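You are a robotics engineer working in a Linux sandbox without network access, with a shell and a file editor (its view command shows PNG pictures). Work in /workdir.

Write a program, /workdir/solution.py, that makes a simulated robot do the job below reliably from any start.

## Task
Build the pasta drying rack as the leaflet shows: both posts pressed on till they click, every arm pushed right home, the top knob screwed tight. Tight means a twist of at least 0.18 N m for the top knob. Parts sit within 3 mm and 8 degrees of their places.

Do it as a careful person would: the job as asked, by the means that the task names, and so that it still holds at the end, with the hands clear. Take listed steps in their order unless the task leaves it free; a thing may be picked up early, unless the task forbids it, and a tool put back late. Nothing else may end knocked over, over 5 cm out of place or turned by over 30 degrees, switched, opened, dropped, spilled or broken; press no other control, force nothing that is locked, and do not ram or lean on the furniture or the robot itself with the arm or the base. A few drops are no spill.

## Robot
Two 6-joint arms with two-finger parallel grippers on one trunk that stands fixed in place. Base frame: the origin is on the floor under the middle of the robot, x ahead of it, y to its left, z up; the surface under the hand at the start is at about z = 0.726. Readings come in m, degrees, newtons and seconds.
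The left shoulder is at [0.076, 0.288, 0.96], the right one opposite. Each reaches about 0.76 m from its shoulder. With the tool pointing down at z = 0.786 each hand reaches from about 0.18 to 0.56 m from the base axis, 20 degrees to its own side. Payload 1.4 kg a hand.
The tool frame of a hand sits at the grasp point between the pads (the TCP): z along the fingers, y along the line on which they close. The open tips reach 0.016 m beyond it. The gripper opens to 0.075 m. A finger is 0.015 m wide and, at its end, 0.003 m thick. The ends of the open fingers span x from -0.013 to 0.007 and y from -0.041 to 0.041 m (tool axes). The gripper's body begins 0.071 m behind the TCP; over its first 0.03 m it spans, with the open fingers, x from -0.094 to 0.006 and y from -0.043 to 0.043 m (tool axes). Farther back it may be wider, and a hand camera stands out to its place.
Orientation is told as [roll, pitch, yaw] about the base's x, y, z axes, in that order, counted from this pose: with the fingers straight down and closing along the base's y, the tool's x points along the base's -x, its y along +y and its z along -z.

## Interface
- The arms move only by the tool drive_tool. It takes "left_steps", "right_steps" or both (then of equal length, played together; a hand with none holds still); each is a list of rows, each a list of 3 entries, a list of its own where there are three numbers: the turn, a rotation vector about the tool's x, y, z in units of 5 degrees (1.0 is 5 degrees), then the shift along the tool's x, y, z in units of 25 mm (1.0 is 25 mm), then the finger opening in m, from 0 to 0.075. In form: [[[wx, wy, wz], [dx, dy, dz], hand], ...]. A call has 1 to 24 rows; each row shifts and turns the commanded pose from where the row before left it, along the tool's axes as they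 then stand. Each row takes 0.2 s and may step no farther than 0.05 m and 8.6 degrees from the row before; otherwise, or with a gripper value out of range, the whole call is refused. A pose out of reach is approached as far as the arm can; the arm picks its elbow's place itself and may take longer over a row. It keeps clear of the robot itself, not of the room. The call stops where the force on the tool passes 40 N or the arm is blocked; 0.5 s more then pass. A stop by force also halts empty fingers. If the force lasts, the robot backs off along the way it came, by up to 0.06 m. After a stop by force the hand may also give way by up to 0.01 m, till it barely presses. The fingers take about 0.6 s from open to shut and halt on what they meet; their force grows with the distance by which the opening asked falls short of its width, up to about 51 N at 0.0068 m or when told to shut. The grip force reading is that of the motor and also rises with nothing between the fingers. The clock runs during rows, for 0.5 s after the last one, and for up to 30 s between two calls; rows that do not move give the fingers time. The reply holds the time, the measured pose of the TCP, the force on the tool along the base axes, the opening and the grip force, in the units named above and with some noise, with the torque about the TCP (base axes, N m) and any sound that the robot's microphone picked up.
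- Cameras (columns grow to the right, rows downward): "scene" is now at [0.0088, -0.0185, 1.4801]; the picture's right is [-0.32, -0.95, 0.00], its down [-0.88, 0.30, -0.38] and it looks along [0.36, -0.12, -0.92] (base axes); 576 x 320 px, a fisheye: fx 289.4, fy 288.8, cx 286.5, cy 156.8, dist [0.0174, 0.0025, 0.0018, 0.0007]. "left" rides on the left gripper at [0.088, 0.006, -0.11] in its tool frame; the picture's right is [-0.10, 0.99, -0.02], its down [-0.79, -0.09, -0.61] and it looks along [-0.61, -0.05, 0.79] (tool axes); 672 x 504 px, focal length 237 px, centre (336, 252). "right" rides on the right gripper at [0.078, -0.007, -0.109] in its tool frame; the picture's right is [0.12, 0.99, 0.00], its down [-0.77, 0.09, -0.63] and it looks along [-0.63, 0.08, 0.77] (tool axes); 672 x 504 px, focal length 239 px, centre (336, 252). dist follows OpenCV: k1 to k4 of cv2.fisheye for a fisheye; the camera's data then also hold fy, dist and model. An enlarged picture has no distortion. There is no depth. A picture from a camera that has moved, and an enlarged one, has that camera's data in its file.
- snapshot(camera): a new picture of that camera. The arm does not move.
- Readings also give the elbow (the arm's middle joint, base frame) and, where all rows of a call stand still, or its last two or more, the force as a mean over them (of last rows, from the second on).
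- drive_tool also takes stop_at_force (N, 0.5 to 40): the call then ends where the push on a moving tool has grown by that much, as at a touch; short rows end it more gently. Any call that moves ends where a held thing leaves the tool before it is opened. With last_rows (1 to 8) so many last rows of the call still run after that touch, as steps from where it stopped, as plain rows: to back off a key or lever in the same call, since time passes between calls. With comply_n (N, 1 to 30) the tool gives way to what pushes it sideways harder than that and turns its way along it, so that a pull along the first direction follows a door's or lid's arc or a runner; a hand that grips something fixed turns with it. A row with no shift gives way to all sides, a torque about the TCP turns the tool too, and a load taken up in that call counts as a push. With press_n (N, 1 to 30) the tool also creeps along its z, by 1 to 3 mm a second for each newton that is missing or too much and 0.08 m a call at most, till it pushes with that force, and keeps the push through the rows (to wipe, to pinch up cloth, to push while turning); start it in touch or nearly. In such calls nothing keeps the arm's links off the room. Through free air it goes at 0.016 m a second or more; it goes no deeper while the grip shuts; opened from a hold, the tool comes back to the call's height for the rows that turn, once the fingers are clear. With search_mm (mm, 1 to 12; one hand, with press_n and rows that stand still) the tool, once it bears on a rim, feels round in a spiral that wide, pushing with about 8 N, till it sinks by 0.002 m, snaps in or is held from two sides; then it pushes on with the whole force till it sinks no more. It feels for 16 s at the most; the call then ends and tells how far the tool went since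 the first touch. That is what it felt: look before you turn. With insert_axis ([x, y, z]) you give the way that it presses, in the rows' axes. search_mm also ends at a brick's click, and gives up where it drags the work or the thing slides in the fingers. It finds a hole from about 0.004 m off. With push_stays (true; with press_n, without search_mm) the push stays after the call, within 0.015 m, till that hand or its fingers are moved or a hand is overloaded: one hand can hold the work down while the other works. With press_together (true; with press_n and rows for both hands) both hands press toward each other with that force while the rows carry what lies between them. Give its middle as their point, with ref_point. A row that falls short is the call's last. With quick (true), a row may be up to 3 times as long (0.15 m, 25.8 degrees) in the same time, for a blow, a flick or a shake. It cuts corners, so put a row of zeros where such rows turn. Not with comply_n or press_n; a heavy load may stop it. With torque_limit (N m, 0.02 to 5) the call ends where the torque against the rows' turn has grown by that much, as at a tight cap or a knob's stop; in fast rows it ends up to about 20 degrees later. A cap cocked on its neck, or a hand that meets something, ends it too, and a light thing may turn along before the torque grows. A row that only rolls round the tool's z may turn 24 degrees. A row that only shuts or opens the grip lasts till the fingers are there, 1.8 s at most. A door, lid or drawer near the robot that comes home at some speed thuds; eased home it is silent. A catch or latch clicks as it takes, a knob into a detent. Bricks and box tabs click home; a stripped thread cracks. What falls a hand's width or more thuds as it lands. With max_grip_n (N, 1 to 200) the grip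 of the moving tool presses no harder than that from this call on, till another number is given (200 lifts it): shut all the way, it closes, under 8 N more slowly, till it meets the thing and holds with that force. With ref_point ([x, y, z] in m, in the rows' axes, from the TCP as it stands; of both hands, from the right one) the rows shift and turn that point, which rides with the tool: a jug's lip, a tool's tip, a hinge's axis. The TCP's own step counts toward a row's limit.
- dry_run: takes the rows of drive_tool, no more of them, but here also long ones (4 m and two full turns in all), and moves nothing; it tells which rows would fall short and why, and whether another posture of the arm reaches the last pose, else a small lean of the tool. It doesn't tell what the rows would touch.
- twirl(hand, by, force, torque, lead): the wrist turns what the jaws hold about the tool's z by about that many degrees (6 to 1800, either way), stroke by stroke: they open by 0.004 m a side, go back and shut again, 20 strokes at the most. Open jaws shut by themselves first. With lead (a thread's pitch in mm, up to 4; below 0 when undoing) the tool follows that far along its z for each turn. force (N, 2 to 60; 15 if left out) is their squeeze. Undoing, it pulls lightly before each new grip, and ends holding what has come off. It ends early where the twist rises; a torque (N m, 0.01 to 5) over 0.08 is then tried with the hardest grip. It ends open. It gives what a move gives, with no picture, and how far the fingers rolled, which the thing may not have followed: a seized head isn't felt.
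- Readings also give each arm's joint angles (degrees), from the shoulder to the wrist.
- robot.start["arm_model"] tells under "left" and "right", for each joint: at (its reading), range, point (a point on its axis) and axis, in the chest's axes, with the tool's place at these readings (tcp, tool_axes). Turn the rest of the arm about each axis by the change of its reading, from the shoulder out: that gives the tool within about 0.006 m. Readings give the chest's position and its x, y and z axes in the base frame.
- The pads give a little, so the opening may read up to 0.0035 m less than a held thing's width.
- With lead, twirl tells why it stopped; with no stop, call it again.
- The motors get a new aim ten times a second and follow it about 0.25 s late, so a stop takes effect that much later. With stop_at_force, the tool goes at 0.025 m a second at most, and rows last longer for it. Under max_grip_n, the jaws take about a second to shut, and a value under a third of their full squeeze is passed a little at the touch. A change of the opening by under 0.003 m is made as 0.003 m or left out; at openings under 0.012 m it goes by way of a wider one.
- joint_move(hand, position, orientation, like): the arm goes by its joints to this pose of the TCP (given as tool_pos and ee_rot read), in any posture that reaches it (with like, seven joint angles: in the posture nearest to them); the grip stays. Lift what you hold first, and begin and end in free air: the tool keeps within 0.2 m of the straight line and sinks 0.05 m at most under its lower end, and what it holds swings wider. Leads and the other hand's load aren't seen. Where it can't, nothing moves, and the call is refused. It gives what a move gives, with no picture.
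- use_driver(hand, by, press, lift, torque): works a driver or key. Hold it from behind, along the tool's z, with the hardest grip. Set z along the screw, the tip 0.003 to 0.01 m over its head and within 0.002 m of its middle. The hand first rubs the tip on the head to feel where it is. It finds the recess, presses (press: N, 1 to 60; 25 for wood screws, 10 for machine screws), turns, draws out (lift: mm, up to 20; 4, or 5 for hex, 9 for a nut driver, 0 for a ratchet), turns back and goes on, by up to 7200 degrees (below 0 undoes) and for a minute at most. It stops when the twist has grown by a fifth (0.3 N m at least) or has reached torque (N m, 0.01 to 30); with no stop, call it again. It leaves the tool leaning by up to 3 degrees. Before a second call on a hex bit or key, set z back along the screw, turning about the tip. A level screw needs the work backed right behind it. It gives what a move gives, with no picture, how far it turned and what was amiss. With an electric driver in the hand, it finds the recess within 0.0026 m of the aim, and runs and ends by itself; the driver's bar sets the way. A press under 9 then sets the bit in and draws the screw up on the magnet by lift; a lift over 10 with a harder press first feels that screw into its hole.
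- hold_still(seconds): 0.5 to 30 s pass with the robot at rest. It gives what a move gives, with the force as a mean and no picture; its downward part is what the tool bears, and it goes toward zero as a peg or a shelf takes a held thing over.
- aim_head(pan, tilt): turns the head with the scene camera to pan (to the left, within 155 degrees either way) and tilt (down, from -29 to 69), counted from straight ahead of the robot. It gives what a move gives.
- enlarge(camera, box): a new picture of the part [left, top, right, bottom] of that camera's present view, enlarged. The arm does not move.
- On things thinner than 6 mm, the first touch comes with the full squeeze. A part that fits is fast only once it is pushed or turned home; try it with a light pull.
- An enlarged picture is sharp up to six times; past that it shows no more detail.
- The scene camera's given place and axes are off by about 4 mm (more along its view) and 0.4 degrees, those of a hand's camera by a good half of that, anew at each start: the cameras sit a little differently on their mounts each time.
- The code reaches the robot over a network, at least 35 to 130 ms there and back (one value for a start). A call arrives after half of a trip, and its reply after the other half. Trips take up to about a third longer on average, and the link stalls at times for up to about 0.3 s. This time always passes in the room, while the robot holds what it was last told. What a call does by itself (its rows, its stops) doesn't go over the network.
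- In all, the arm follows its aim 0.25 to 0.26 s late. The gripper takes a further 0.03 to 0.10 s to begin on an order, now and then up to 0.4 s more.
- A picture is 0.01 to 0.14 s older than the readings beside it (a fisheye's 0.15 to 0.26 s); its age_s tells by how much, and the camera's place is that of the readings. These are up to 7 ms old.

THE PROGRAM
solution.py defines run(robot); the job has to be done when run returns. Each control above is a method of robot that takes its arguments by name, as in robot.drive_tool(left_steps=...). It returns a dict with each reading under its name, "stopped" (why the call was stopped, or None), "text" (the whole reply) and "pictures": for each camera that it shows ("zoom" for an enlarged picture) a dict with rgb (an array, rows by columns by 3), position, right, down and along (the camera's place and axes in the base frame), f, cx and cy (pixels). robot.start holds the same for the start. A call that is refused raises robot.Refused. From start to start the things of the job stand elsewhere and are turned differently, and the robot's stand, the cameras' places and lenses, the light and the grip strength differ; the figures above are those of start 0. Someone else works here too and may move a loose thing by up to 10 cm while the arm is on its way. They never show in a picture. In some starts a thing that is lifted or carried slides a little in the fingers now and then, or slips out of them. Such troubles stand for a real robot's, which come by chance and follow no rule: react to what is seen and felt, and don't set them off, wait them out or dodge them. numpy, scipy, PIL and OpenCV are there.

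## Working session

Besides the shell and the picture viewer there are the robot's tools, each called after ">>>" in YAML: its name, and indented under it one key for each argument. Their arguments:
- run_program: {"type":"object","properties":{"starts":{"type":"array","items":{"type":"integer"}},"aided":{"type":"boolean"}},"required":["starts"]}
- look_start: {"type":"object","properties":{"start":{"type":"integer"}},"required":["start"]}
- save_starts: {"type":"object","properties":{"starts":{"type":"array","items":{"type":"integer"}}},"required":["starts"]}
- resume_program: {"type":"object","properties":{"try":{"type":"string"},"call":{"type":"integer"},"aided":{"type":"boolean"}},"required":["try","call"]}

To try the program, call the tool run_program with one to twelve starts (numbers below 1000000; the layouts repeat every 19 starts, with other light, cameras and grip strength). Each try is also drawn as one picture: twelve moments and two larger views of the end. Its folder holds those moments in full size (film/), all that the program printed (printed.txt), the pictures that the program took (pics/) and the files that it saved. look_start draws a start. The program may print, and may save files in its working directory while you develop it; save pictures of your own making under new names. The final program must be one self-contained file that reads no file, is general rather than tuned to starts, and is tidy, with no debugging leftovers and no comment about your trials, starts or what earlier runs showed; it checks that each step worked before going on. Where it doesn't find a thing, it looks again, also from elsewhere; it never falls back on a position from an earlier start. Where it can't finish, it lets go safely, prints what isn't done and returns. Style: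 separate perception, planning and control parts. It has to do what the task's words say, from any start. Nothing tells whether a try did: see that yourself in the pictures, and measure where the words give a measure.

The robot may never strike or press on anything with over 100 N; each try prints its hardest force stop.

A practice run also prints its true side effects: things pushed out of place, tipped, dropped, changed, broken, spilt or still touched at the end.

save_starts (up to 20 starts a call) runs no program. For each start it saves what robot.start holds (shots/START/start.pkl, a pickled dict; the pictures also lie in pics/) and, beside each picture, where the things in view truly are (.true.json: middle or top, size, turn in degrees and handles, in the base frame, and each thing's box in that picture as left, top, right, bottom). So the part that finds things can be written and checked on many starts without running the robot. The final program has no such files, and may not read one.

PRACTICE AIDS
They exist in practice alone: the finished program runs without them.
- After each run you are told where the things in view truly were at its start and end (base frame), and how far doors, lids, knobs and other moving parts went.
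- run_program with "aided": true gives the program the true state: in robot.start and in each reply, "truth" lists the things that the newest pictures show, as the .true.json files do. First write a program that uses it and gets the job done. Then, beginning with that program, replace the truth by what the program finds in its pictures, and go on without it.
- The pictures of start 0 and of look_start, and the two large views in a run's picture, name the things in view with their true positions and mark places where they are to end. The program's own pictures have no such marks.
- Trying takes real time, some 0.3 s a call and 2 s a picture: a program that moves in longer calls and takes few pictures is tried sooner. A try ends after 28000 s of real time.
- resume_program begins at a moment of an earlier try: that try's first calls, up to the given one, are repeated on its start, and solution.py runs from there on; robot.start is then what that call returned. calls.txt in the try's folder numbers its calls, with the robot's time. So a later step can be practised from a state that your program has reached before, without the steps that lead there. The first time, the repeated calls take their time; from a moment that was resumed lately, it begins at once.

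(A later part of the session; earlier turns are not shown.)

```bash
cd /workdir && cat src/f_eyes.py src/e_survey.py
```

```text
# ======================================================================================
# Perception: taking pictures and keeping the world up to date
# ======================================================================================


class Eyes:
    """Takes pictures and corrects the world's poses by them."""

    PLAY = spread(1.8, 0.5) + spread(0, (0.4, 0.4, 0.6), shift(-0.044, 0, -0.17))
    JOINT_ERRORS = np.array([1, 0.7, 0.7, 2, 2, 3]) * DEG
    ENOUGH = 0.62

    def __init__(self, link, world):
        self.link, self.world = link, world
        self.lenses = {name: (data["f"], np.array([data["cx"], data["cy"]]), np.array(data["rgb"].shape[1::-1]))
                       for name, data in link.start["pictures"].items()}

    def _enlarge(self, name, camera, middle, size):
        whole = self.lenses[name][2]
        size = np.minimum(size, whole)
        corner = np.clip(middle - size / 2, 0, whole - size)
        reply = self.link.call("enlarge", camera=name, box=[int(v) for v in (*corner, *(corner + size))])
        data = reply["pictures"]["zoom"]
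        if name == "scene":
            self.world.head.local = camera_pose(data)
        return Picture(data, camera)

    def shoot(self, hand, points, border=10 * MM):
        """A picture of these points from a hand's camera, or from the head if hand is None."""
        name, camera = (hand.name, hand.camera) if hand else ("scene", self.world.scene)
        f, centre, whole = self.lenses[name]
        local = place(inv(camera.world), points)
        plane = local[:, :2] / np.maximum(local[:, 2:], 0.01)
        pixels = np.clip(centre + f * (plane if hand else unit(plane) * np.arctan(norm(plane))[:, None]), 0, whole)
        aspect = np.array([1, 0.75 if hand else 1])
        wide = ((np.ptp(pixels, axis=0) + 2 * border * f / np.median(norm(local))) / aspect).max()
        return self._enlarge(name, camera, (pixels.min(0) + pixels.max(0)) / 2, max(wide, whole[0] / 6) * aspect)

    def aim(self, pan):
        self.link.call("aim_head", pan=pan, tilt=58)
        self.link.call("hold_still", seconds=0.5)

    def tiles(self):
        """Six enlarged pictures from the head that cover the table in front of the robot."""
        f, centre, _ = self.lenses["scene"]
        return [self._enlarge("scene", self.world.scene, centre + f * np.array([u, v]), np.full(2, 0.47 * f))
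                for u in (-0.43, 0, 0.43) for v in (-0.12, 0.19)]

    def first_survey(self):
        """Finds the board, the leaflet and the parts. Returns the pictures, or None if the work isn't seen."""
        world, pictures = self.world, self.tiles()
        world.parts = []
        seen = PlanView(pictures, world.top).board()
        if seen is None:
            return None
        world.kit.resize(seen[1] / (2 * Kit.BOARD[1] * MM))
        world.board.local = seen[0] @ shift(-Kit.BOARD[0] * world.kit.mm * X)
        survey = Survey(world, pictures)
        edge = survey.leaflet()
        world.leaflet = None if edge is None else Leaflet(edge)
        scale = survey.gauge()
        if scale is None:
            return None
        world.kit.resize(scale)
        Fit(pictures, [world.board], {world.board: spread((6, 6, 0), (0, 0, 1))}, world.bodies()).run()
        self.complete(survey)
        return pictures

    def missing(self):
        counts = {kind: count - sum(p.kind == kind for p in self.world.parts) for kind, count in Kit.COUNT.items()}
        return {kind: count for kind, count in counts.items() if count}

    def complete(self, survey):
        for kind in ("foot", "long post", "arm", "hub", "knob", "short post"):
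            if kind in self.missing():
                self.world.parts += survey.find(kind, self.missing()[kind])

    def resurvey(self):
        """Looks over the table anew, forgets the parts that aren't where they were, and searches for them."""
        world, pictures = self.world, self.tiles()
        Fit(pictures, [world.board], {world.board: spread((4, 4, 0), (0, 0, 0.7))}, world.bodies()).run()
        if len(world.rack) > 1 and not self._find_rack(pictures):
            raise Trouble("the rack isn't seen standing")
        for part in [part for part in world.parts if not part.home and world.carried(part) == [part]]:
            if part.chain()[-1] in world.parts:
                if part.parent:
                    self._slide(pictures, part)
                fit = Fit(pictures, [part], {part: 4 * self._play(part, 2)}, world.bodies()).run()
                if fit.denies(part, self.ENOUGH):
                    log("gone", part.kind, "%.2f %d" % (fit.certainty(part), fit.support()[1]))
                    world.parts.remove(part)
        self.complete(Survey(world, pictures))

    def _find_rack(self, pictures):
        """Finds the rack again, also if it has been slid. Tells whether it was found."""
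        foot, start = self.world.foot, self.world.foot.world
        for reach in (0, 4):
            guesses = [shift(*slide, 0) @ start for slide in itertools.product(np.arange(-reach, reach + 1) * 0.03, repeat=2)]
            best_fit(pictures, foot, guesses, lambda _: foot.level_spread(9, 0.2, 0.2, 0), [self.world.plate])
            if self._find_turn(pictures) > self.ENOUGH:
                return True
        foot.world = start
        return False

    def _find_turn(self, pictures):
        """Finds how the rack is turned. Returns the share of edges that agree."""
        world, foot, results = self.world, self.world.foot, []
        for guess in [foot.world @ turn(2, angle * DEG) for angle in range(-28, 32, 4)]:
            foot.world = guess
            fit = Fit(pictures, world.rack, {**self._hands_play(), foot: self._play(foot, 3)}, world.bodies()).run()
            results.append((fit.support()[0], foot.world))
            fit.undo()
        share, foot.world = max(results, key=lambda result: result[0])
        log("find turn", np.round([r[0] for r in results], 2))
        return share

    def sight(self, hand, tries=1):
        """Finds where a hand's camera is from the parts that it sees. Returns the picture and the joints, or None."""
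        world = self.world
        whole = self.lenses[hand.name][2]
        picture = self._enlarge(hand.name, hand.camera, whole * (0.5, 0.42), whole * 0.55)
        bodies, results = world.parts + [world.board], []
        for error in [0, *np.random.default_rng(0).normal(0, self.JOINT_ERRORS, (tries - 1, 6))]:
            hand.tool.world = hand.links(hand.joints + error)[-1]
            Fit([picture], bodies, {hand.tool: spread(5, 2)}, world.bodies()).run(tolerances=(3,))
            fit = Fit([picture], bodies, {hand.tool: spread(4, 1)}, world.bodies()).run()
            results.append((fit.support()[0], hand.tool.local))
            if results[-1][0] > 0.86:
                break
        share, best = max(results, key=lambda result: result[0])
        log("%.2f/%d" % (share, len(results)))
        hand.tool.local = best if share > 0.7 else np.eye(4)
        picture.camera = Node(hand.camera.world)
        picture.blockers = [Node(body.world, None, body.shape) for body in hand.bodies]
        return (picture, hand.joints) if share > 0.7 else None

    def calibrate(self, tiles, sights):
        """Finds the errors of the joints and the cameras, and the true size and place of the work.

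        First all pictures are brought to agree with each other, then with the joints' readings.
        """
        world = self.world
        things = world.parts + [world.board]
        views = [(hand, *view) for hand in sights for view in sights[hand]]
        free = {part: loose_spread(part) / 4 for part in world.parts}
        free.update({picture.camera: spread(4, 1) for _, picture, _ in views})
        free.update({world.scene: spread(6, 0.5), world.board: spread((2, 2, 0.2), (0.02, 0.02, 0.3))})
        Fit(tiles + [view[1] for view in views], things, free, [world.plate]).run(False, (1.0, 0.5, 0.3))

        def moved(T, x):
            lever = T[:3, 3] - centre
            return shift(centre + x[:3]) @ turn(2, x[3]) @ pose(T, lever * (1 + x[4]))

        def misfit(x):
            errors = dict(zip(world.hands, x[5:].reshape(2, 2, 6)))
            rows = [gap(inv(world.head.world) @ moved(world.scene.world, x)) / units(4.5, 0.4)]
            for hand, picture, joints in views:
                camera = hand.kinematics.forward(joints + errors[hand][0]) @ hand.camera.local @ nudge(errors[hand][1])
                rows.append(gap(inv(camera) @ moved(picture.camera.world, x)) / units(1.2, 0.3))
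            for zero, mount in errors.values():
                rows += [zero / self.JOINT_ERRORS, mount / units(2, 0.25)]
            return np.concatenate(rows)

        centre = world.board.middle
        result = least_squares(misfit, np.zeros(29), x_scale=0.01, loss="cauchy", f_scale=3)
        x = result.x
        world.kit.resize(world.kit.mm / MM * (1 + x[4]))
        for node in things + [world.scene] + [world.leaflet] * (world.leaflet is not None):
            node.world = moved(node.world, x)
        for hand, (zero, mount) in zip(world.hands, x[5:].reshape(2, 2, 6)):
            hand.zero, hand.camera.local, hand.tool.local = zero, hand.camera.local @ nudge(mount), np.eye(4)
            hand.update(self.link.reply)
        return result

    def _play(self, part, across):
        """How far a part may have moved against what carries it; the rack may have slid by across mm."""
        if part.parent is None:
            tall = len(self.world.carried(part)) > 1
            return part.level_spread(across, 0.2, 0.2, 0.5 * across) if tall else loose_spread(part) / 4
        if not isinstance(part.parent, Part):
            return spread((0.7, 0.3, 0.7), (0.7, 1.2, 0.7), inv(part.local))
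        if part.kind == "arm":
            return spread((0.2, 0.2, 0.5 if part.home else 1.5), (0.8, 0.8, 0))
        return spread((0.15, 0.15, 0.15 if part.home else 1), (0.2, 0.2, 1))

    def _hands_play(self):
        return {hand.tool: self.PLAY for hand in self.world.hands}

    def _fit(self, pictures, parts, across, first=True):
        """Fits these parts of the rack and in the hands. If its hubs and arms don't agree, the rack may have turned."""
        free = {**self._hands_play(), **{part: self._play(part, across) for part in parts}}
        fit = Fit(pictures, parts, free, self.world.bodies()).run()
        show(fit)
        share, count = fit.support([part for part in self.world.rack if part.kind in ("hub", "arm") and part.home])
        if first and share < 0.72 and count > 30:
            fit.undo()
            self._find_turn(pictures)
            return self._fit(pictures, parts, across, False)
        return fit

    def _rephase(self, pictures, part):
        """Finds anew how a part with six-sided ends is turned about its own axis."""
        if part.kind in ("foot", "long post", "short post"):
            guesses = [part.world @ turn(2, angle * DEG) for angle in (0, -10, 10, -20, 20, 30)]
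            best_fit(pictures, part, guesses, lambda _: spread(0.3, (0.2, 0.2, 6)), self.world.bodies(), False)

    def locate(self, hand, part, unsure=1):
        """Looks at a loose part from the hand above it, and if need be from the head too. Tells whether it is about there."""
        world, pictures = self.world, []
        for eye, play in ((hand, self._play(part, 2) * unsure ** 2), (None, part.level_spread(5, 4, 5, 8))):
            pictures.append(self.shoot(eye, part.corners, 25 * MM))
            fit = Fit(pictures, world.parts + [world.board], {hand.tool: self.PLAY, part: play}, world.bodies()).run()
            show(fit)
            log("locate", part.kind, sup(fit, [part], None), "%.2f" % fit.certainty(part), mm(hand.tool.local))
            if fit.certainty(part) >= self.ENOUGH:
                self._rephase(pictures, part)
                return True
            fit.undo()
        return False

    def in_hand(self, hand):
        """Finds how the held part sits in the fingers, also after it has slid. Tells whether it was seen."""
        part, blockers = hand.held, self.world.bodies()
        pictures, start, before = [self.shoot(hand, part.corners, 15 * MM)], part.local, part.world
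        unsure = lambda _: spread((2, 0.7, 2), (1.5, 3, 1.5), inv(part.local))
        share = best_fit(pictures, part, [before], unsure, blockers)
        if share < 0.85:
            guesses = [hand.tool.world @ shift(drop * MM * Z) @ turn(1, tilt * DEG) @ start @ shift(slide * MM * Z)
                       for tilt in (0, -10, 10, -20, 20) for slide, drop in ((0, 0), (0, 5), (-8, 0), (8, 0), (-16, 0), (16, 0))]
            share = best_fit(pictures, part, guesses, unsure, blockers, favour=0.1)
        log("in hand", part.kind, "%.2f" % share, mm(inv(start) @ part.local))
        unmoved = norm(difference(part.world, before) / units(2.5, 5)) < 1
        if share < (0.45 if unmoved else self.ENOUGH):
            part.local = start
            return False
        return True

    def mating(self, mate, across=2):
        """Measures a held part against its seat. Tells whether both were seen."""
        world, part = self.world, mate.part
        axis = place(mate.home, np.outer((mate.entry - 0.05, mate.entry + 0.04), Z))
        pictures = [self.shoot(mate.hand, axis, 28 * MM), self.shoot(None, np.r_[axis, part.corners], 25 * MM)]
        fit = self._fit(pictures, world.rack + [part], across)
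        log("look", sup(fit, world.rack, [part]), (mate.offset / units(1, 1)).round(1), "doubt %.2f" % (fit.doubt(part, mate.under, part.world[:3, 3]) / MM), (world.foot.middle / MM).round(1))
        if min(fit.support([part])[0], fit.support(world.rack)[0]) < self.ENOUGH:
            fit.undo()
            return False
        return True

    def _slide(self, pictures, part):
        """Finds how deep a part sits in its seat, where it may have sunk by itself. Returns the share of edges that agree."""
        home, entry = part.parent.world @ part.seat, part.kit.entry(part.kind, part.parent.kind)
        guesses = [part.world] + [home @ shift(height * Z) for height in np.arange(0, entry, 4 * MM)]
        return best_fit(pictures, part, guesses, lambda _: 4 * self._play(part, 0), self.world.bodies(), favour=0.1)

    def rack(self, hands=(), across=2):
        """Looks at the whole rack from the head and from these hands. Tells whether all of it is there."""
        rack = self.world.rack
        points = np.vstack([part.corners for part in rack])
        top = points[points[:, 2] > points[:, 2].max() - 0.06]
        pictures = [self.shoot(hand, top) for hand in hands] + [self.shoot(None, points)]
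        fit = self._fit(pictures, rack, across)
        doubtful = [part for part in rack if part.parent and not part.home and fit.denies(part, 0.75)]
        if doubtful:
            fit.undo()
            self._fit(pictures, [part for part in rack if part not in doubtful], across)
            for part in doubtful:
                self._slide(pictures, part)
            fit = self._fit(pictures, rack, across)
        log("rack", sup(fit, rack), (self.world.foot.middle / MM).round(1), *[p.kind[:3] + "%.1f" % (p.offset[2] / MM) + ("" if p.home else "(%.2f,%.2f,%d)" % (fit.certainty(p), *fit.support([p], rims=True))) for p in rack if p.parent])
        for part in rack:
            part.gauged = fit.gauges(part)
        if fit.support()[0] < self.ENOUGH or any(fit.denies(part, 0.5) for part in doubtful):
            fit.undo()
            return False
        return True
# ======================================================================================
# Perception: finding the parts on the table
# ======================================================================================


class PlanView:
    """Pictures laid onto a level plane, with maps of brightness and colour relative to the table's."""

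    STEP = 2 * MM

    def __init__(self, pictures, z):
        x, y = np.meshgrid(np.arange(0.1, 0.95, self.STEP), np.arange(-0.7, 0.7, self.STEP), indexing="ij")
        self.grid, self.eye = np.stack([x, y, np.full_like(x, z)], -1), pictures[0].camera.world[:3, 3]
        colour, total = 0, 1e-9
        for picture in pictures:
            pixels = picture.project(self.grid)
            weight = np.minimum(pixels, picture.size - 1 - pixels).min(-1, keepdims=True).clip(0) ** 2
            colour, total = colour + weight * tone(picture.sample(1.0, pixels)), total + weight
        seen = total[..., 0] > 0.1
        colour = np.float32((colour / total - np.median((colour / total)[seen], 0)) * seen[..., None])
        self.light, self.warm, self.purple = colour[..., 0], colour[..., 1], -colour[..., 1] / 2 - colour[..., 2]

    def _blur(self, image, metres):
        return cv2.GaussianBlur(image, (0, 0), metres / self.STEP)

    def _peaks(self, score, least, apart):
        size = 2 * int(apart / self.STEP) + 1
        rows, columns = np.nonzero((score >= cv2.dilate(score, np.ones((size, size)))) & (score > least))
        order = np.argsort(-score[rows, columns])
        return list(zip(rows[order], columns[order]))

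    def spots(self, image, radius, least):
        """Points where a round patch stands out from its surroundings, the clearest first."""
        score = self._blur(image, 0.5 * radius) - self._blur(image, 1.3 * radius)
        return [self.grid[at] for at in self._peaks(score, least, 1.5 * radius)]

    def holes(self, radius):
        """Points that are darker than a whole ring round them, the clearest first."""
        size = round(radius / self.STEP)
        ring = cv2.circle(np.zeros((2 * size + 1,) * 2, np.uint8), (size, size), size, 1)
        return [self.grid[at] for at in self._peaks(cv2.erode(self.light, ring) - self._blur(self.light, 2.5 * MM), 0.1, radius)]

    def bars(self, image, length, width, least, headings=np.arange(0, 180, 3) * DEG):
        """Middles and headings of bars that stand out from both their sides, the clearest first."""
        rows, columns = image.shape
        side = int(np.hypot(rows, columns))
        a, b, band = (2 * int(size / self.STEP / 2) + 1 for size in (length, width, 6 * MM))
        best, way = np.zeros_like(image), np.zeros_like(image)
        for angle in headings:
            M = cv2.getRotationMatrix2D((columns / 2, rows / 2), 90 - angle / DEG, 1)
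            M[:, 2] += (side - columns) / 2, (side - rows) / 2
            turned = cv2.warpAffine(image, M, (side, side))
            flanks = [np.roll(cv2.blur(turned, (a, band)), k * (b // 2 + band), 0) for k in (-1, 1)]
            score = cv2.blur(turned, (a, b)) - np.maximum(*flanks)
            score = cv2.warpAffine(score, M, (columns, rows), flags=cv2.WARP_INVERSE_MAP | cv2.INTER_LINEAR)
            way[score > best] = angle
            best = np.maximum(best, score)
        return [(self.grid[at], float(way[at])) for at in self._peaks(best, least, 6 * MM)]

    def board(self):
        """The pose of the middle of the board's far edge and the board's width, or None."""
        mask = cv2.morphologyEx(np.uint8(self.purple > 0.13), cv2.MORPH_OPEN, np.ones((3, 3)))
        mask[self.grid[..., 0] < 0.2] = 0
        count, labels, stats, _ = cv2.connectedComponentsWithStats(mask)
        if count < 2 or stats[1:, 4].max() * self.STEP ** 2 < 0.05:
            return None
        points = self.grid[labels == 1 + stats[1:, 4].argmax()]
        centre, size, angle = cv2.minAreaRect(np.float32(points[:, :2]))
        angle = wrap(angle * DEG + (size[0] > size[1]) * np.pi / 2, np.pi)
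        return shift(*centre, points[0, 2]) @ turn(2, angle) @ shift(min(size) / 2 * X), max(size)

    def lifted(self, point, z):
        """The point at height z that looks as if it lay at this point of the plane."""
        return self.eye + (point - self.eye) * (z - self.eye[2]) / (point[2] - self.eye[2])

    def at(self, image, points):
        """The values of a map where these points appear."""
        flat = self.eye + (points - self.eye) * (self.grid[0, 0, 2] - self.eye[2]) / (points - self.eye)[:, 2:]
        cells = np.clip(np.round((flat - self.grid[0, 0])[:, :2] / self.STEP), 0, np.array(image.shape) - 1)
        return image[tuple(cells.astype(int).T)]


def best_fit(pictures, part, guesses, unsure, blockers, capture=True, favour=0):
    """Fits a part from each guessed pose and leaves it where most edges agree, the first by favour. Returns their share."""
    results = []
    for guess in guesses:
        part.world = guess
        near = [p for p in pictures if p.shows(p.project(part.corners)).any()]
        fit = Fit(near, [part], {part: unsure(part)}, blockers).run(capture)
        bare = sum(Trace(p, part, [part]).seen for p in near)
        results.append((fit.certainty(part, 0.35) * min(1, 2 * sum(t.seen for t in fit.traces) / (bare + 1)), part.local))
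    share, part.local = max(results, key=lambda result: result[0] + favour * (result is results[0]))
    return share


def spun(T, count=4):
    """A six-sided part's pose turned about its own axis to all that look different."""
    return [T @ turn(2, k * np.pi / 3 / count) for k in range(count)]


def loose_spread(part):
    """How far a loose part may lie from a first guess: it may rest on the board's edge or on a rail."""
    tilt = {"foot": 0.3, "arm": 0.5, "long post": 1.0}.get(part.kind, 5.0)
    along = (0, 0, 8 * (part.shape.pale and abs(part.world[2, 2]) < 0.5))
    return part.level_spread(3, 0.25 * tilt, tilt, 8) + spread(along, (0, 0, 10))


class Survey:
    """Finds loose things in pictures: colour suggests places, and a part's edges have to confirm them."""

    ENOUGH, SURE = 0.6, 0.76

    def __init__(self, world, pictures):
        self.world, self.pictures, self.kit = world, pictures, world.kit
        self.view = PlanView(pictures, world.top + 12 * MM)
        self.pale = cv2.morphologyEx(self.view.warm, cv2.MORPH_TOPHAT, np.ones((31, 31))).clip(0, 0.7)

    def _standing(self, seed, height, yaws, flipped=None):
        """Poses of an upright part that shows the seed at this height of its own."""
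        ground = self.world.ground(self.view.lifted(seed, self.world.top + height * MM))
        at = self.view.lifted(seed, ground + height * self.kit.mm)
        over = np.eye(4) if flipped is None else shift(flipped * self.kit.mm * Z) @ turn(0, np.pi)
        return [shift(at[0], at[1], ground) @ turn(2, yaw * DEG) @ over for yaw in yaws]

    def _lying(self, seed, height, middles, headings):
        """Poses of a lying part that shows the seed so far along its axis; across the board's edge it slants."""
        poses = []
        for middle, way in itertools.product(middles, headings):
            back, front = (self.world.ground(seed + k * (20 + middle) * MM * turn(2, way)[:3, 0]) for k in (-1, 1))
            rests = {(self.world.ground(seed), 0), ((back + front) / 2, np.arctan2(front - back, 2 * middle * MM))}
            for ground, slant in rests:
                at = self.view.lifted(seed, ground + height * self.kit.mm)
                poses.append(shift(at) @ turn(2, way) @ turn(1, np.pi / 2 - slant) @ shift(-middle * self.kit.mm * Z))
        return poses

    def _rods(self, seed, way, notched):
        """Poses of an arm that shows as a bar at the seed: in the rails' notches, or else on whatever lies under it."""
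        world, mm = self.world, self.kit.mm
        a, b = ends = [seed + k * 70 * mm * turn(2, way)[:3, 0] for k in (-1, 1)]
        for _ in range(2):
            a, b = map(self.view.lifted, ends, [world.top + 14 * mm] * 2 if notched else world.bed(a, b, 5.5 * mm))
        return [frame(b - a, -Z, (a + b) / 2) @ shift(-middle * mm * Z) for middle in (70, 52, 88)]

    def _seeds(self, kind):
        """Places that look like this kind of part, each with poses to try there; usual poses come first."""
        view, mm, all_round = self.view, self.kit.mm, np.arange(0, 360, 24) * DEG
        if kind == "arm":
            bars = view.bars(self.pale, 140 * mm, 10 * mm, 0.12)
            return [(at, self._rods(at, way, self.world.notched(at, way))) for at, way in bars]
        if kind == "long post":
            return [(at, self._lying(at, 13, (80, 62, 98), [way, way + np.pi]))
                    for at, way in view.bars(self.pale, 128 * mm, 26 * mm, 0.15, np.arange(0, 180, 6) * DEG)]
        if kind in ("foot", "hub"):
            around = wreath((55 if kind == "foot" else 15) * mm, 0, 0, 12)[:, :3]
            holes = [at for at in view.holes(11 * mm) if np.mean(view.at(view.purple, at + around) < 0.22) > 0.8]
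            usual = [(at, self._standing(at, Kit.HEIGHT[kind], (0, 20, 40))) for at in holes]
            rare = [(at, self._standing(at, 24.3, (0, 20, 40), 24.3)
                     + self._lying(view.lifted(at, at[2] + 26 * mm), 26.25, [14], all_round)) for at in holes]
            return usual + rare * (kind == "hub")
        blobs = view.spots(self.pale, 15 * mm, 0.1)
        if kind == "short post":
            return [(at, self._standing(at, 22, (0, 30)) + self._lying(at, 13, (20, 36), all_round)) for at in blobs]
        return ([(at, self._standing(at, 15, [0])) for at in blobs]
                + [(at, self._standing(at, 15, [0], 27.7) + self._lying(at, 15, [15], all_round[::2])) for at in blobs])

    def _taken(self, points, others):
        """The share of these points at which a known part accounts for what is seen."""
        far = np.array([self.view.lifted(point, self.world.top - 20 * MM) for point in points])
        covers = [p.shape.hides(place(inv(p.world), self.view.eye), place(inv(p.world), far), 2 * MM) for p in others]
        return np.mean(np.any(covers, 0))

    def _filled(self, part):
        """How well the inside of a part's outline has the colour of its wood."""
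        inside = np.r_[part.balls[:, :3], (0.3 * part.middle + 0.7 * part.corners)[::4]]
        wood = self.view.at(self.pale, inside) > 0.15 if part.shape.pale else self.view.at(self.view.purple, inside) < 0.22
        return min(1.0, wood.mean() / (0.5 if part.kind == "arm" else 0.7 if part.shape.pale else 0.92))

    def find(self, kind, count, unsure=loose_spread):
        """Up to so many parts of a kind that the world doesn't know of yet, the surest first."""
        found, blockers = {}, self.world.bodies()
        for at, guesses in self._seeds(kind):
            sure = [part for part in found if found[part] > self.SURE]
            if len(sure) >= count:
                break
            part = Part(kind, self.kit, guesses[0])
            claim = part.balls[::4, :3] if kind == "arm" else [at]
            if not self.world.plausible(at) or self._taken(claim, self.world.parts + sure) > 0.4:
                continue
            share = best_fit(self.pictures, part, guesses, unsure, blockers)
            for _ in range(2 * (share > self.ENOUGH / 2)):
                share = best_fit(self.pictures, part, spun(part.world, 1 if kind in ("arm", "knob") else 4), unsure, blockers)
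            share *= self._filled(part)
            rivals = [other for other in found if self._taken(claim, [other]) > 0.4]
            if share > max([self.ENOUGH] + [found[other] for other in rivals]):
                found = {**{other: found[other] for other in found if other not in rivals}, part: share}
                part.share = share
        return sorted(found, key=found.get, reverse=True)[:count]

    def gauge(self):
        """The kit's scale at which the foot stands on the board, or None if the foot isn't seen."""
        eye = self.view.eye
        sight = lambda part: spread((0, 0, 25), 0, inv(part.world) @ frame(eye - part.middle, X, part.middle))
        for foot in self.find("foot", 1, lambda part: loose_spread(part) + sight(part)):
            return self.kit.mm / MM * (eye[2] - self.world.top) / (eye[2] - foot.world[2, 3])

    def leaflet(self):
        """The pose of the middle of the leaflet's lower edge, or None."""
        view, board = self.view, self.world.board.world
        behind = place(inv(board), view.grid)[..., 0] - Kit.BOARD[0] * self.kit.mm
        edges = cv2.Canny(np.uint8(np.clip(128 + 100 * view.light, 0, 255)), 20, 40) * (behind > 0.012) * (behind < 0.35)
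        edges = cv2.dilate(edges, np.ones((3, 1)))
        lines = cv2.HoughLinesP(edges, 1, DEG / 4, 80, minLineLength=80, maxLineGap=3)
        poses, steps, window = [], np.arange(-0.4, 0.4, view.STEP), np.ones(int(Leaflet.WIDTH / view.STEP))
        for u0, v0, u1, v1 in [] if lines is None else lines[:, 0]:
            a, b = view.grid[v0, u0], view.grid[v1, u1]
            line, way = (a + b) / 2 + np.outer(steps, unit(b - a)), wrap(heading(b - a) - np.pi / 2, np.pi)
            cover = np.convolve(view.at(edges, line) > 0, window / len(window), "same")
            if cover.max() > 0.8 and abs(way - heading(board[:3, 0])) < 45 * DEG:
                poses.append(shift(view.lifted(line[cover > cover.max() - 0.01].mean(0), self.world.table)) @ turn(2, way))
        return min(poses, key=lambda T: (T[:3, 3] - board[:3, 3]) @ board[:3, 0], default=None)
```

```bash
cd /workdir && cat src/g_planning.py
```

```text
# ======================================================================================
# Planning: clearances, routes and grasps
# ======================================================================================

HOVER, STAND_OFF = 50 * MM, 25 * MM


class Trouble(Exception):
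    """A step that didn't work."""


class Clearance:
    """Tells how far one arm, with what it carries, stays from everything else."""

    def __init__(self, world, hand, opening=None, ignore=(), load=None):
        self.world, self.hand = world, hand
        carried = world.carried(hand.tool)
        things = [p for p in world.parts if p not in carried] + [world.board, world.plate] + world.other(hand).bodies
        things = [t for t in things + [world.leaflet] if t is not None and t not in ignore]
        berth = lambda thing: 0 if isinstance(thing, Part) else 4 * MM if thing is world.leaflet else 12 * MM
        self.balls = np.vstack([place_balls(t.world, t.shape.balls) + (0, 0, 0, berth(t)) for t in things])
        half = (hand.width if opening is None else opening) / 2
        on_tool = [(np.eye(4), hand.tool), (hand.camera.local, hand.camera), *zip((shift(half * Y), shift(-half * Y)), hand.fingers)]
        self.members = [(-1, hand.tool.local @ T, node.shape) for T, node in on_tool]
        self.members += [(i, np.eye(4), hand.limbs[i - 1].shape) for i in (2, 3)]
        if load is None:
            load = np.vstack([np.zeros((0, 4))] + [place_balls(inv(hand.tool.world), p.balls) for p in carried])
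        self.load = place_balls(hand.tool.local, load)

    @staticmethod
    def _placed(frames, points):
        return points @ frames[:, :3, :3].transpose(0, 2, 1) + frames[:, None, :3, 3]

    def _near(self, centres, reach):
        return self.balls[(norm(self.balls[:, :3] - centres) - self.balls[:, 3]).min(0) < reach]

    def __call__(self, joints, enough=0.03):
        """The clearance at each row of joints, up to enough; it is negative also where the row is out of reach."""
        joints = np.nan_to_num(np.atleast_2d(joints), nan=9.0)
        links = self.hand.links(joints)
        room = np.where(self.hand.kinematics.margin(joints) > 0, enough, -1.0)
        for index, offset, shape in self.members:
            frames, spare = links[index] @ offset, max(shape.slack - 1.5 * MM, 0)
            corners = self._placed(frames, shape.corners)
            room = np.minimum(room, (corners[..., 2] - self.world.ground(corners)).min(1) - spare)
            near = self._near(self._placed(frames, shape.centre[None]), shape.radius + enough)
            local = self._placed(inv(frames), near[:, :3])
            for planes in shape.pieces if len(near) else ():
                room = np.minimum(room, ((local @ planes[:, :3].T + planes[:, 3]).max(2) - near[:, 3]).min(1) - spare)
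        for ball, centres in zip(self.load, self._placed(links[-1], self.load[:, :3]).transpose(1, 0, 2)):
            room = np.minimum(room, centres[:, 2] - self.world.ground(centres) - ball[3])
            room = np.minimum(room, (norm(self.balls[:, :3] - centres[:, None]) - self.balls[:, 3]).min(1) - ball[3])
        return room


def leg(start, goal, step=2.5 * DEG):
    return np.linspace(start, goal, 2 + int(norm(np.nan_to_num(goal - start) * (1, 1, 1, 0.6, 0.5, 0.4)) / step))


class Planner:
    """Chooses routes and grasps. It moves nothing."""

    SHADOW, AWKWARD = 0.2, 9

    def __init__(self, world):
        self.world = world
        self.random = np.random.default_rng(0)
        self.failed = []

    def rest_pose(self, hand):
        """Beside the shoulder, out of the head's view of the work."""
        return shift(0.23, 0.46 * hand.side, 0.98) @ turn(2, 40 * DEG * hand.side) @ turn(1, 170 * DEG)

    def route(self, hand, goal, berth=0.025):
        """Joint waypoints from where the arm is to the goal's joints."""
        clearance, start = Clearance(self.world, hand), hand.joints
        ends = np.array([start, goal])
        tight = clearance(ends)
        if tight[1] < -2 * MM:
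            raise Trouble(f"the {hand.name} hand can't get there")

        def clear(a, b):
            rows = leg(a, b)
            away = norm((rows[:, None] - ends) * (1, 1, 1, 0.6, 0.5, 0.4))
            return (clearance(rows) >= np.minimum(berth, (tight - 1.5 * MM + 0.06 * away).min(1))).all()

        def exits(joints):
            T = hand.pose_at(joints)
            ways = [0.06 * Z, 0.13 * Z, -0.08 * T[:3, 2], 0.08 * hand.side * Y, 0.08 * Z - 0.08 * T[:3, 2], -0.08 * X]
            return [joints] + [q for q in hand.solve(np.array([shift(way) @ T for way in ways])) if clear(joints, q)]

        if clear(start, goal):
            return [start, goal]
        pairs = sorted(itertools.product(exits(start), exits(goal)), key=lambda p: norm(np.diff([start, *p, goal], axis=0)).sum())
        for a, b in pairs:
            if clear(a, b):
                return [start, a, b, goal]
        for attempt in range(400):
            a, b = pairs[self.random.integers(len(pairs))]
            via = a + self.random.uniform(0, 1, 6) * (b - a) + self.random.normal(0, (12 + attempt / 12) * DEG, 6)
            if clearance(via)[0] >= berth and abs(hand.pose_at(via)[1, 3]) < 0.55 and clear(a, via) and clear(via, b):
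                return [start, a, via, b, goal]
        raise Trouble(f"no free route for the {hand.name} hand")

    def retreat(self, hand):
        """Where an open hand draws back to: along its fingers if it can, else more or less upward."""
        T = hand.tool.world
        ways = np.array([0.9 * HOVER * size * unit(up * Z - T[:3, 2]) for size in (1, 0.6) for up in (0, 0.5, 1.5, 10)])
        joints = hand.solve(np.array([[shift(share * way) @ T for way in ways] for share in (0.3, 0.6, 1)]))
        room = Clearance(self.world, hand)(joints.reshape(-1, 6), 2 * MM).reshape(3, -1)
        return shift(ways[np.argmax(room.sum(0))]) @ T

    def lookouts(self, hand, count):
        """Joints, as different as can be, from which the hand's camera overlooks its half of the board."""
        world, chosen, poses = self.world, [], []
        for _ in range(1500):
            target = place(world.board.world, (self.random.uniform(-0.03, 0.05), hand.side * self.random.uniform(0, 0.2), 0))
            slant, way, roll = self.random.uniform((125, -180, -180), (175, 180, 180)) * DEG
            camera = shift(target) @ turn(2, way) @ turn(1, slant) @ turn(2, roll) @ shift(0, 0.04, -self.random.uniform(0.26, 0.36))
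            poses.append(camera @ inv(hand.mount))
        joints = hand.solve(np.array(poses))
        joints = joints[(hand.kinematics.margin(joints) > 15 * DEG) & (np.abs(joints[:, 4] - np.pi / 2) < 50 * DEG)]
        joints = joints[Clearance(world, hand)(joints, 0.06) >= 0.06]
        chosen = [joints.mean(0)]
        for _ in range(count):
            chosen.append(joints[norm((joints[:, None] - chosen) / joints.std(0)).min(1).argmax()])
        return sorted(chosen[1:], key=lambda q: q[5])

    def room_for(self, part, poses):
        """How far a part would lie from all other things at each of these poses."""
        world = self.world
        things = [p for p in world.parts if part not in p.chain()] + [world.board]
        others = np.vstack([place_balls(t.world, t.shape.balls) for t in things + [world.leaflet] if t is not None])
        own = [place_balls(T, part.shape.balls)[:, None] for T in poses]
        return np.array([(norm(balls[..., :3] - others[:, :3]) - balls[..., 3] - others[:, 3]).min() for balls in own])

    def site(self):
        """Where to build: a pose on the board whose y axis is the line on which the two hands push in a pair of arms."""
        world, kit = self.world, self.world.kit
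        limit = (Kit.BOARD[0] - 62) * kit.mm
        spots = place(world.board.world, [(x, y, 0) for x in np.linspace(-limit, limit, 19) for y in np.arange(-10, 11) * 0.01])
        room = self.room_for(world.foot, [shift(spot) for spot in spots])
        cost = 3 * np.exp(-room / (4 * MM)) + np.square(place(inv(world.board.world), spots)[:, 1] / 0.06)
        for part in world.loose("hub") + world.loose("short post") + world.loose("knob"):
            cost += np.exp(-np.square(norm(spots - part.middle) / 0.15))
        sites = np.array([[shift(spot) @ turn(2, yaw * DEG) for yaw in range(-20, 21, 5)] for spot in spots])
        arms = [shift(height * kit.mm * Z) @ kit.seats("arm", "hub")[0] for height in (160, 221)]
        holds = [shift(0.085 * Z) @ turn(2, np.pi) @ turn(1, 240 * DEG), shift(0.115 * Z) @ turn(1, 145 * DEG)]
        strain = sum(np.exp(-hand.ease(sites @ turn(2, hand.side * np.pi / 2) @ arm @ hold).clip(-0.2) / (12 * DEG))
                     for hand in world.hands for arm in arms for hold in holds)
        return sites[np.unravel_index(np.argmin(cost[:, None] + strain), strain.shape)]

    def grasps(self, part, style):
        """Tool poses in the part's frame, and what each costs."""
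        if part.kind == "hub":
            ways = (np.arange(6) + 0.5) * np.pi / 3
        else:
            ways = heading(part.world[2, :3]) + np.arange(24) * np.pi / 12
        height, tilt, depth, way = np.array(list(itertools.product(style.heights, style.tilts, style.depths, ways)), float).T
        poses = turn(2, way) @ turn(1, tilt * DEG)
        poses[:, :3, 3] = np.outer(height * self.world.kit.mm, Z) - poses[:, :3, 2] * (16 - depth[:, None]) * MM
        lean, rise = (part.world @ poses)[:, 2, 1:3].T
        usable = (rise < -0.1) & (np.abs(lean) < 0.55)
        return poses[usable], (style.cost(height, tilt, depth) + np.square(lean / 0.25))[usable]

    def distrust(self, hand, part, grasps):
        """What these grasps cost more for being like those that have led to trouble."""
        traits = lambda G: np.concatenate([G[..., 2, :] / (0.2, 0.2, 0.2, 8 * MM), norm(G[..., None, :2, 3]) / (3 * MM)], -1)
        alike = [hold for hold in self.failed if hold.hand is hand and hold.part.kind == part.kind]
        return sum(1.5 * np.exp(-np.square(norm(traits(grasps) - traits(hold.grasp))) / 2) for hold in alike)

    def choose(self, part, errand, style, below=np.inf):
        """The best hold by which a part can be taken and brought to one of the errand's goals, or None."""
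        world, best, empty = self.world, Hold(below), np.zeros((0, 4))
        grasps, plain = self.grasps(part, style)
        taking = np.array([hover(part, part.world @ grasps, share) for share in (0, 0.3, 1)])
        for hand in (hand for hand in errand.hands if not hand.held):
            first, base = hand.ease(taking).min(0), plain + self.distrust(hand, part, grasps)
            usable = np.flatnonzero((first > 2 * DEG) & (base < best.cost))
            leaving = hand.solve(errand.stations(np.array(errand.goals)[:, None] @ grasps[usable]))
            second = hand.kinematics.margin(leaving).min(0)
            costs = np.where(second > 4 * DEG, 4 * np.exp(-second / (12 * DEG)), np.inf) + np.c_[errand.costs]
            costs += base[usable] + 2 * np.exp(-first[usable] / (8 * DEG))
            yielding = [] if world.other(hand).held else world.other(hand).bodies
            for opening, extra in style.openings(world.kit):
                before = Clearance(world, hand, opening, yielding, empty)
                after = Clearance(world, hand, opening, yielding + world.carried(part.chain()[-1]), empty)
                for i in np.argsort(costs.min(0)):
                    if costs[:, i].min() + extra >= best.cost:
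                        break
                    totals = costs[:, i] + extra + cramp(before(hand.solve(taking[:, usable[i]]), 0.01).min(), 1.5 * MM)
                    for k in np.argsort(totals)[:6]:
                        if totals[k] < best.cost:
                            cost = totals[k] + cramp(after(leaving[:, k, i], 0.02).min(), 4 * MM)
                            if cost < best.cost:
                                best = Hold(cost, hand, part, part.world, grasps[usable[i]], errand.goals[k], opening)
        return best if best.hand else None

    def direct(self, parts, errand):
        """A hold on the first of these loose parts that isn't awkward to bring to a goal, else the best one, or None."""
        best = Hold(np.inf)
        for part in parts:
            for twin in part.twins() if best.cost > self.AWKWARD else ():
                with part.imagined(twin):
                    best = self.choose(part, errand, CARRYING[part.kind], best.cost) or best
        return best if best.hand else None

    def resting_places(self, part, like, count):
        """Poses, lying as in the pose like or else standing, on free and flat spots away from the rack."""
        world, (deep, wide) = self.world, np.array(Kit.BOARD) * self.world.kit.mm
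        axis = like[:3, 2] * ((0, 0, 1) if abs(like[2, 2]) > 0.7 else (1, 1, 0))
        attitudes = [frame(axis, like[:3, 0])] + [np.eye(4)] * (part.kind in ("hub", "knob", "short post"))
        poses = []
        for x, y, yaw in self.random.uniform((0.04 - deep, -wide, 0), (deep + 0.12, wide, 2 * np.pi), (12 * count, 3)):
            T = turn(2, yaw) @ attitudes[len(poses) % len(attitudes)] @ shift(-part.shape.centre)
            spot, corners = place(world.board.world, (x, y, 0)), place(T, part.shape.corners)
            under = world.ground(spot + np.r_[0.6 * corners, wreath(0.025, 0, 0, 8)[:, :3]])
            if np.ptp(under) == 0 and world.plausible(spot) and norm((spot - world.foot.middle)[:2]) > self.SHADOW:
                poses.append(shift(*spot[:2], under[0] - corners[:, 2].min()) @ T)
        return [T for T, room in zip(poses, self.room_for(part, poses)) if room > 15 * MM][:count]

    def aside(self, part, like, hands):
        """The errand of laying a part on a free spot near the pose like, within easy reach and not behind the rack."""
        places = self.resting_places(part, like, 120)
        spots = np.array(places)[:, :3, 3]
        moves = np.array([norm(difference(T, like) / units(200, 120)) for T in places])
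        reach = np.min([norm((spots - hand.kinematics.base)[:, :2]) for hand in self.world.hands], 0)
        behind = np.exp(-np.square((spots - self.world.foot.middle)[:, 1] / 0.15))
        return Errand(hands, places, HOVER * Z, moves + (reach / 0.48) ** 8 + 4 * behind + 2 * np.exp(-self.room_for(part, places) / 0.03))

    def detour(self, parts, errand, below):
        """A hold by which a part can be laid where it is easy to take for an errand, or nearer to that; else None."""
        for part in parts[:2]:
            places, costs, hold = [], [], None
            for _ in range(8):
                for T in self.resting_places(part, part.world, 60):
                    with part.imagined(T):
                        costs.append((self.choose(part, errand, CARRYING[part.kind], 8) or Hold(np.inf)).cost)
                    places.append(T)
                good = [T for T, cost in zip(places, costs) if cost < np.inf][:30]
                if good:
                    further = [10 + min(norm(difference(T, G) / units(100, 20)) for G in good) for T in places]
                    laying = Errand(self.world.hands, places, HOVER * Z, np.minimum(costs, further))
                    hold = self.choose(part, laying, MOVING[part.kind], below)
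                if hold and hold.cost < 5 + len(places) / 60:
                    break
            if hold:
                return hold
        return None

    def best_goal(self, hand, errand):
        """The goal that a hand can best bring its part to, or None."""
        room, grasp = Clearance(self.world, hand, load=np.zeros((0, 4))), inv(hand.held.local)
        best = (np.inf, None)
        for goal, cost in zip(errand.goals, itertools.cycle(errand.costs)):
            joints = hand.solve(errand.stations(goal @ grasp))
            ease = hand.kinematics.margin(joints).min()
            spare = room(joints).min() if ease > 0 else -1
            if spare > -1.5 * MM:
                cost += 4 * np.exp(-ease / (12 * DEG)) + 4 * np.exp(-spare / (6 * MM))
                best = (cost, goal) if cost < best[0] else best
        return best[1]

    def screwing_grasp(self):
        """The tool's pose in the knob's frame that lets the hand swing farthest round it."""
        return shift(18 * self.world.kit.mm * Z) @ turn(1, 143 * DEG) @ shift(-10 * MM * Z)

    def way_back(self, hand):
        """Where a hand is to lay down what it holds: where it came from if it can, else on a free spot."""
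        goal = self.best_goal(hand, Errand([hand], [hand.origin], HOVER * Z))
        goal = self.best_goal(hand, self.aside(hand.held, hand.origin, [hand])) if goal is None else goal
        if goal is None:
            raise Trouble(f"there is no place for the {hand.held.kind}")
        return goal


def cramp(room, scale):
    """What it costs to work with so little room."""
    return 3 * np.exp(-room / scale) if room > 0.5 * MM else np.inf


def hover(part, tool, share=1.0):
    """Where the tool waits before it takes a part: above a loose one, and drawn back from one on the rack."""
    return shift(share * HOVER * Z) @ tool if part.parent is None else tool @ shift(-share * HOVER * Z)


class Errand:
    """Poses, to one of which one of these hands is to bring a part; way_out leads from there to where it waits first."""

    def __init__(self, hands, goals, way_out=0 * Z, costs=(0,)):
        self.hands, self.goals, self.costs = hands, goals, np.array(costs)
        self.moves, self.seats = [np.eye(4), shift(way_out)], None

    @classmethod
    def onto(cls, under, kind, seats, hands):
        """The errand of bringing a part of this kind to one of these seats on another, and of twisting it there."""
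        goals = [under.world @ seat for seat in seats]
        errand = cls(hands, goals, goals[0][:3, 2] * (under.kit.entry(kind, under.kind) + STAND_OFF))
        errand.moves += [goals[0] @ turn(2, spin * DEG) @ inv(goals[0]) for spin in (-30, 30) if kind == "knob"]
        errand.seats = seats
        return errand

    def stations(self, tool):
        """The tool's poses at the goal, before it and after it."""
        return np.array([move @ tool for move in self.moves] + [tool @ shift(-HOVER * Z)])


class Hold:
    """A plan to take a part: its pose when the plan was made, the tool's pose in its frame, and its goal."""

    def __init__(self, cost, hand=None, part=None, origin=None, grasp=None, goal=None, opening=None):
        self.cost, self.hand, self.part, self.origin = cost, hand, part, origin
        self.grasp, self.goal, self.opening = grasp, goal, opening


class Mate:
    """A held part and the seat that it is to take on the part under it."""

    def __init__(self, hand, under, seat):
        self.hand, self.part, self.under = hand, hand.held, under
        self.seat, self.entry = seat, under.kit.entry(hand.held.kind, under.kind)

    @property
    def home(self):
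        return self.under.world @ self.seat

    @property
    def offset(self):
        return gap(inv(self.home) @ self.part.world)

    @property
    def height(self):
        """How far the part still has to go along its axis."""
        return self.offset[2]

    def tool_at(self, height, spin=0):
        return self.home @ shift(height * Z) @ turn(2, spin) @ inv(self.part.local)


class Style:
    """How a kind of part is best held. Heights run along its axis; a tilt of 180 degrees is straight from
    above, and less than that puts the hand's camera lower; depths tell how far the finger tips pass its axis."""

    def __init__(self, width, heights, tilts, best_tilts, depths):
        self.width, self.heights, self.tilts, self.best_tilts, self.depths = width, heights, tilts, best_tilts, depths

    def cost(self, height, tilt, depth):
        slant = np.square(np.subtract.outer(self.best_tilts, tilt) / 30).min(0)
        return np.abs(height - self.heights[0]) / 30 + slant + np.abs(depth - self.depths[0]) / 8

    def openings(self, kit):
        """How wide the fingers may stand as they come, and what that costs."""
        return [(min(Hand.OPEN, self.width * kit.mm + spare * MM), cost) for spare, cost in ((18, 0), (9, 1.5))]


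CARRYING = {"foot": Style(43, (25,), range(130, 211, 10), [170], (6, 4)),
            "long post": Style(26, (75, 55, 95, 120), range(100, 261, 10), [120], (12, 8, 5)),
            "hub": Style(52.5, (14, 18), range(120, 231, 4), [140], (12, 8, 4, 0)),
            "arm": Style(11, (92, 104, 80, 68, 58), [*range(100, 136, 5), *range(210, 271, 10)], [135, 225], (8, 6, 4, 2)),
            "short post": Style(26, (22,), range(95, 261, 5), [130], (12, 8, 5)),
            "knob": Style(30, (18,), range(110, 221, 5), [143], (6,))}
MOVING = {kind: Style(style.width, style.heights + {"arm": (56, 44)}.get(kind, ()), range(30, 331, 10),
                      range(60, 301, 30), style.depths) for kind, style in CARRYING.items()}
PRESSING = {"long post": Style(26, (130,), range(120, 171, 10), [150], (12,)),
            "hub": Style(52.5, (14,), range(100, 231, 10), [140], (12, 8, 5)),
            "arm": Style(11, (115,), [*range(110, 166, 5), *range(200, 251, 10)], [140, 200], (12, 8)),
            "short post": Style(26, (24,), range(120, 171, 10), [150], (12,)),
            "knob": CARRYING["knob"]}
```

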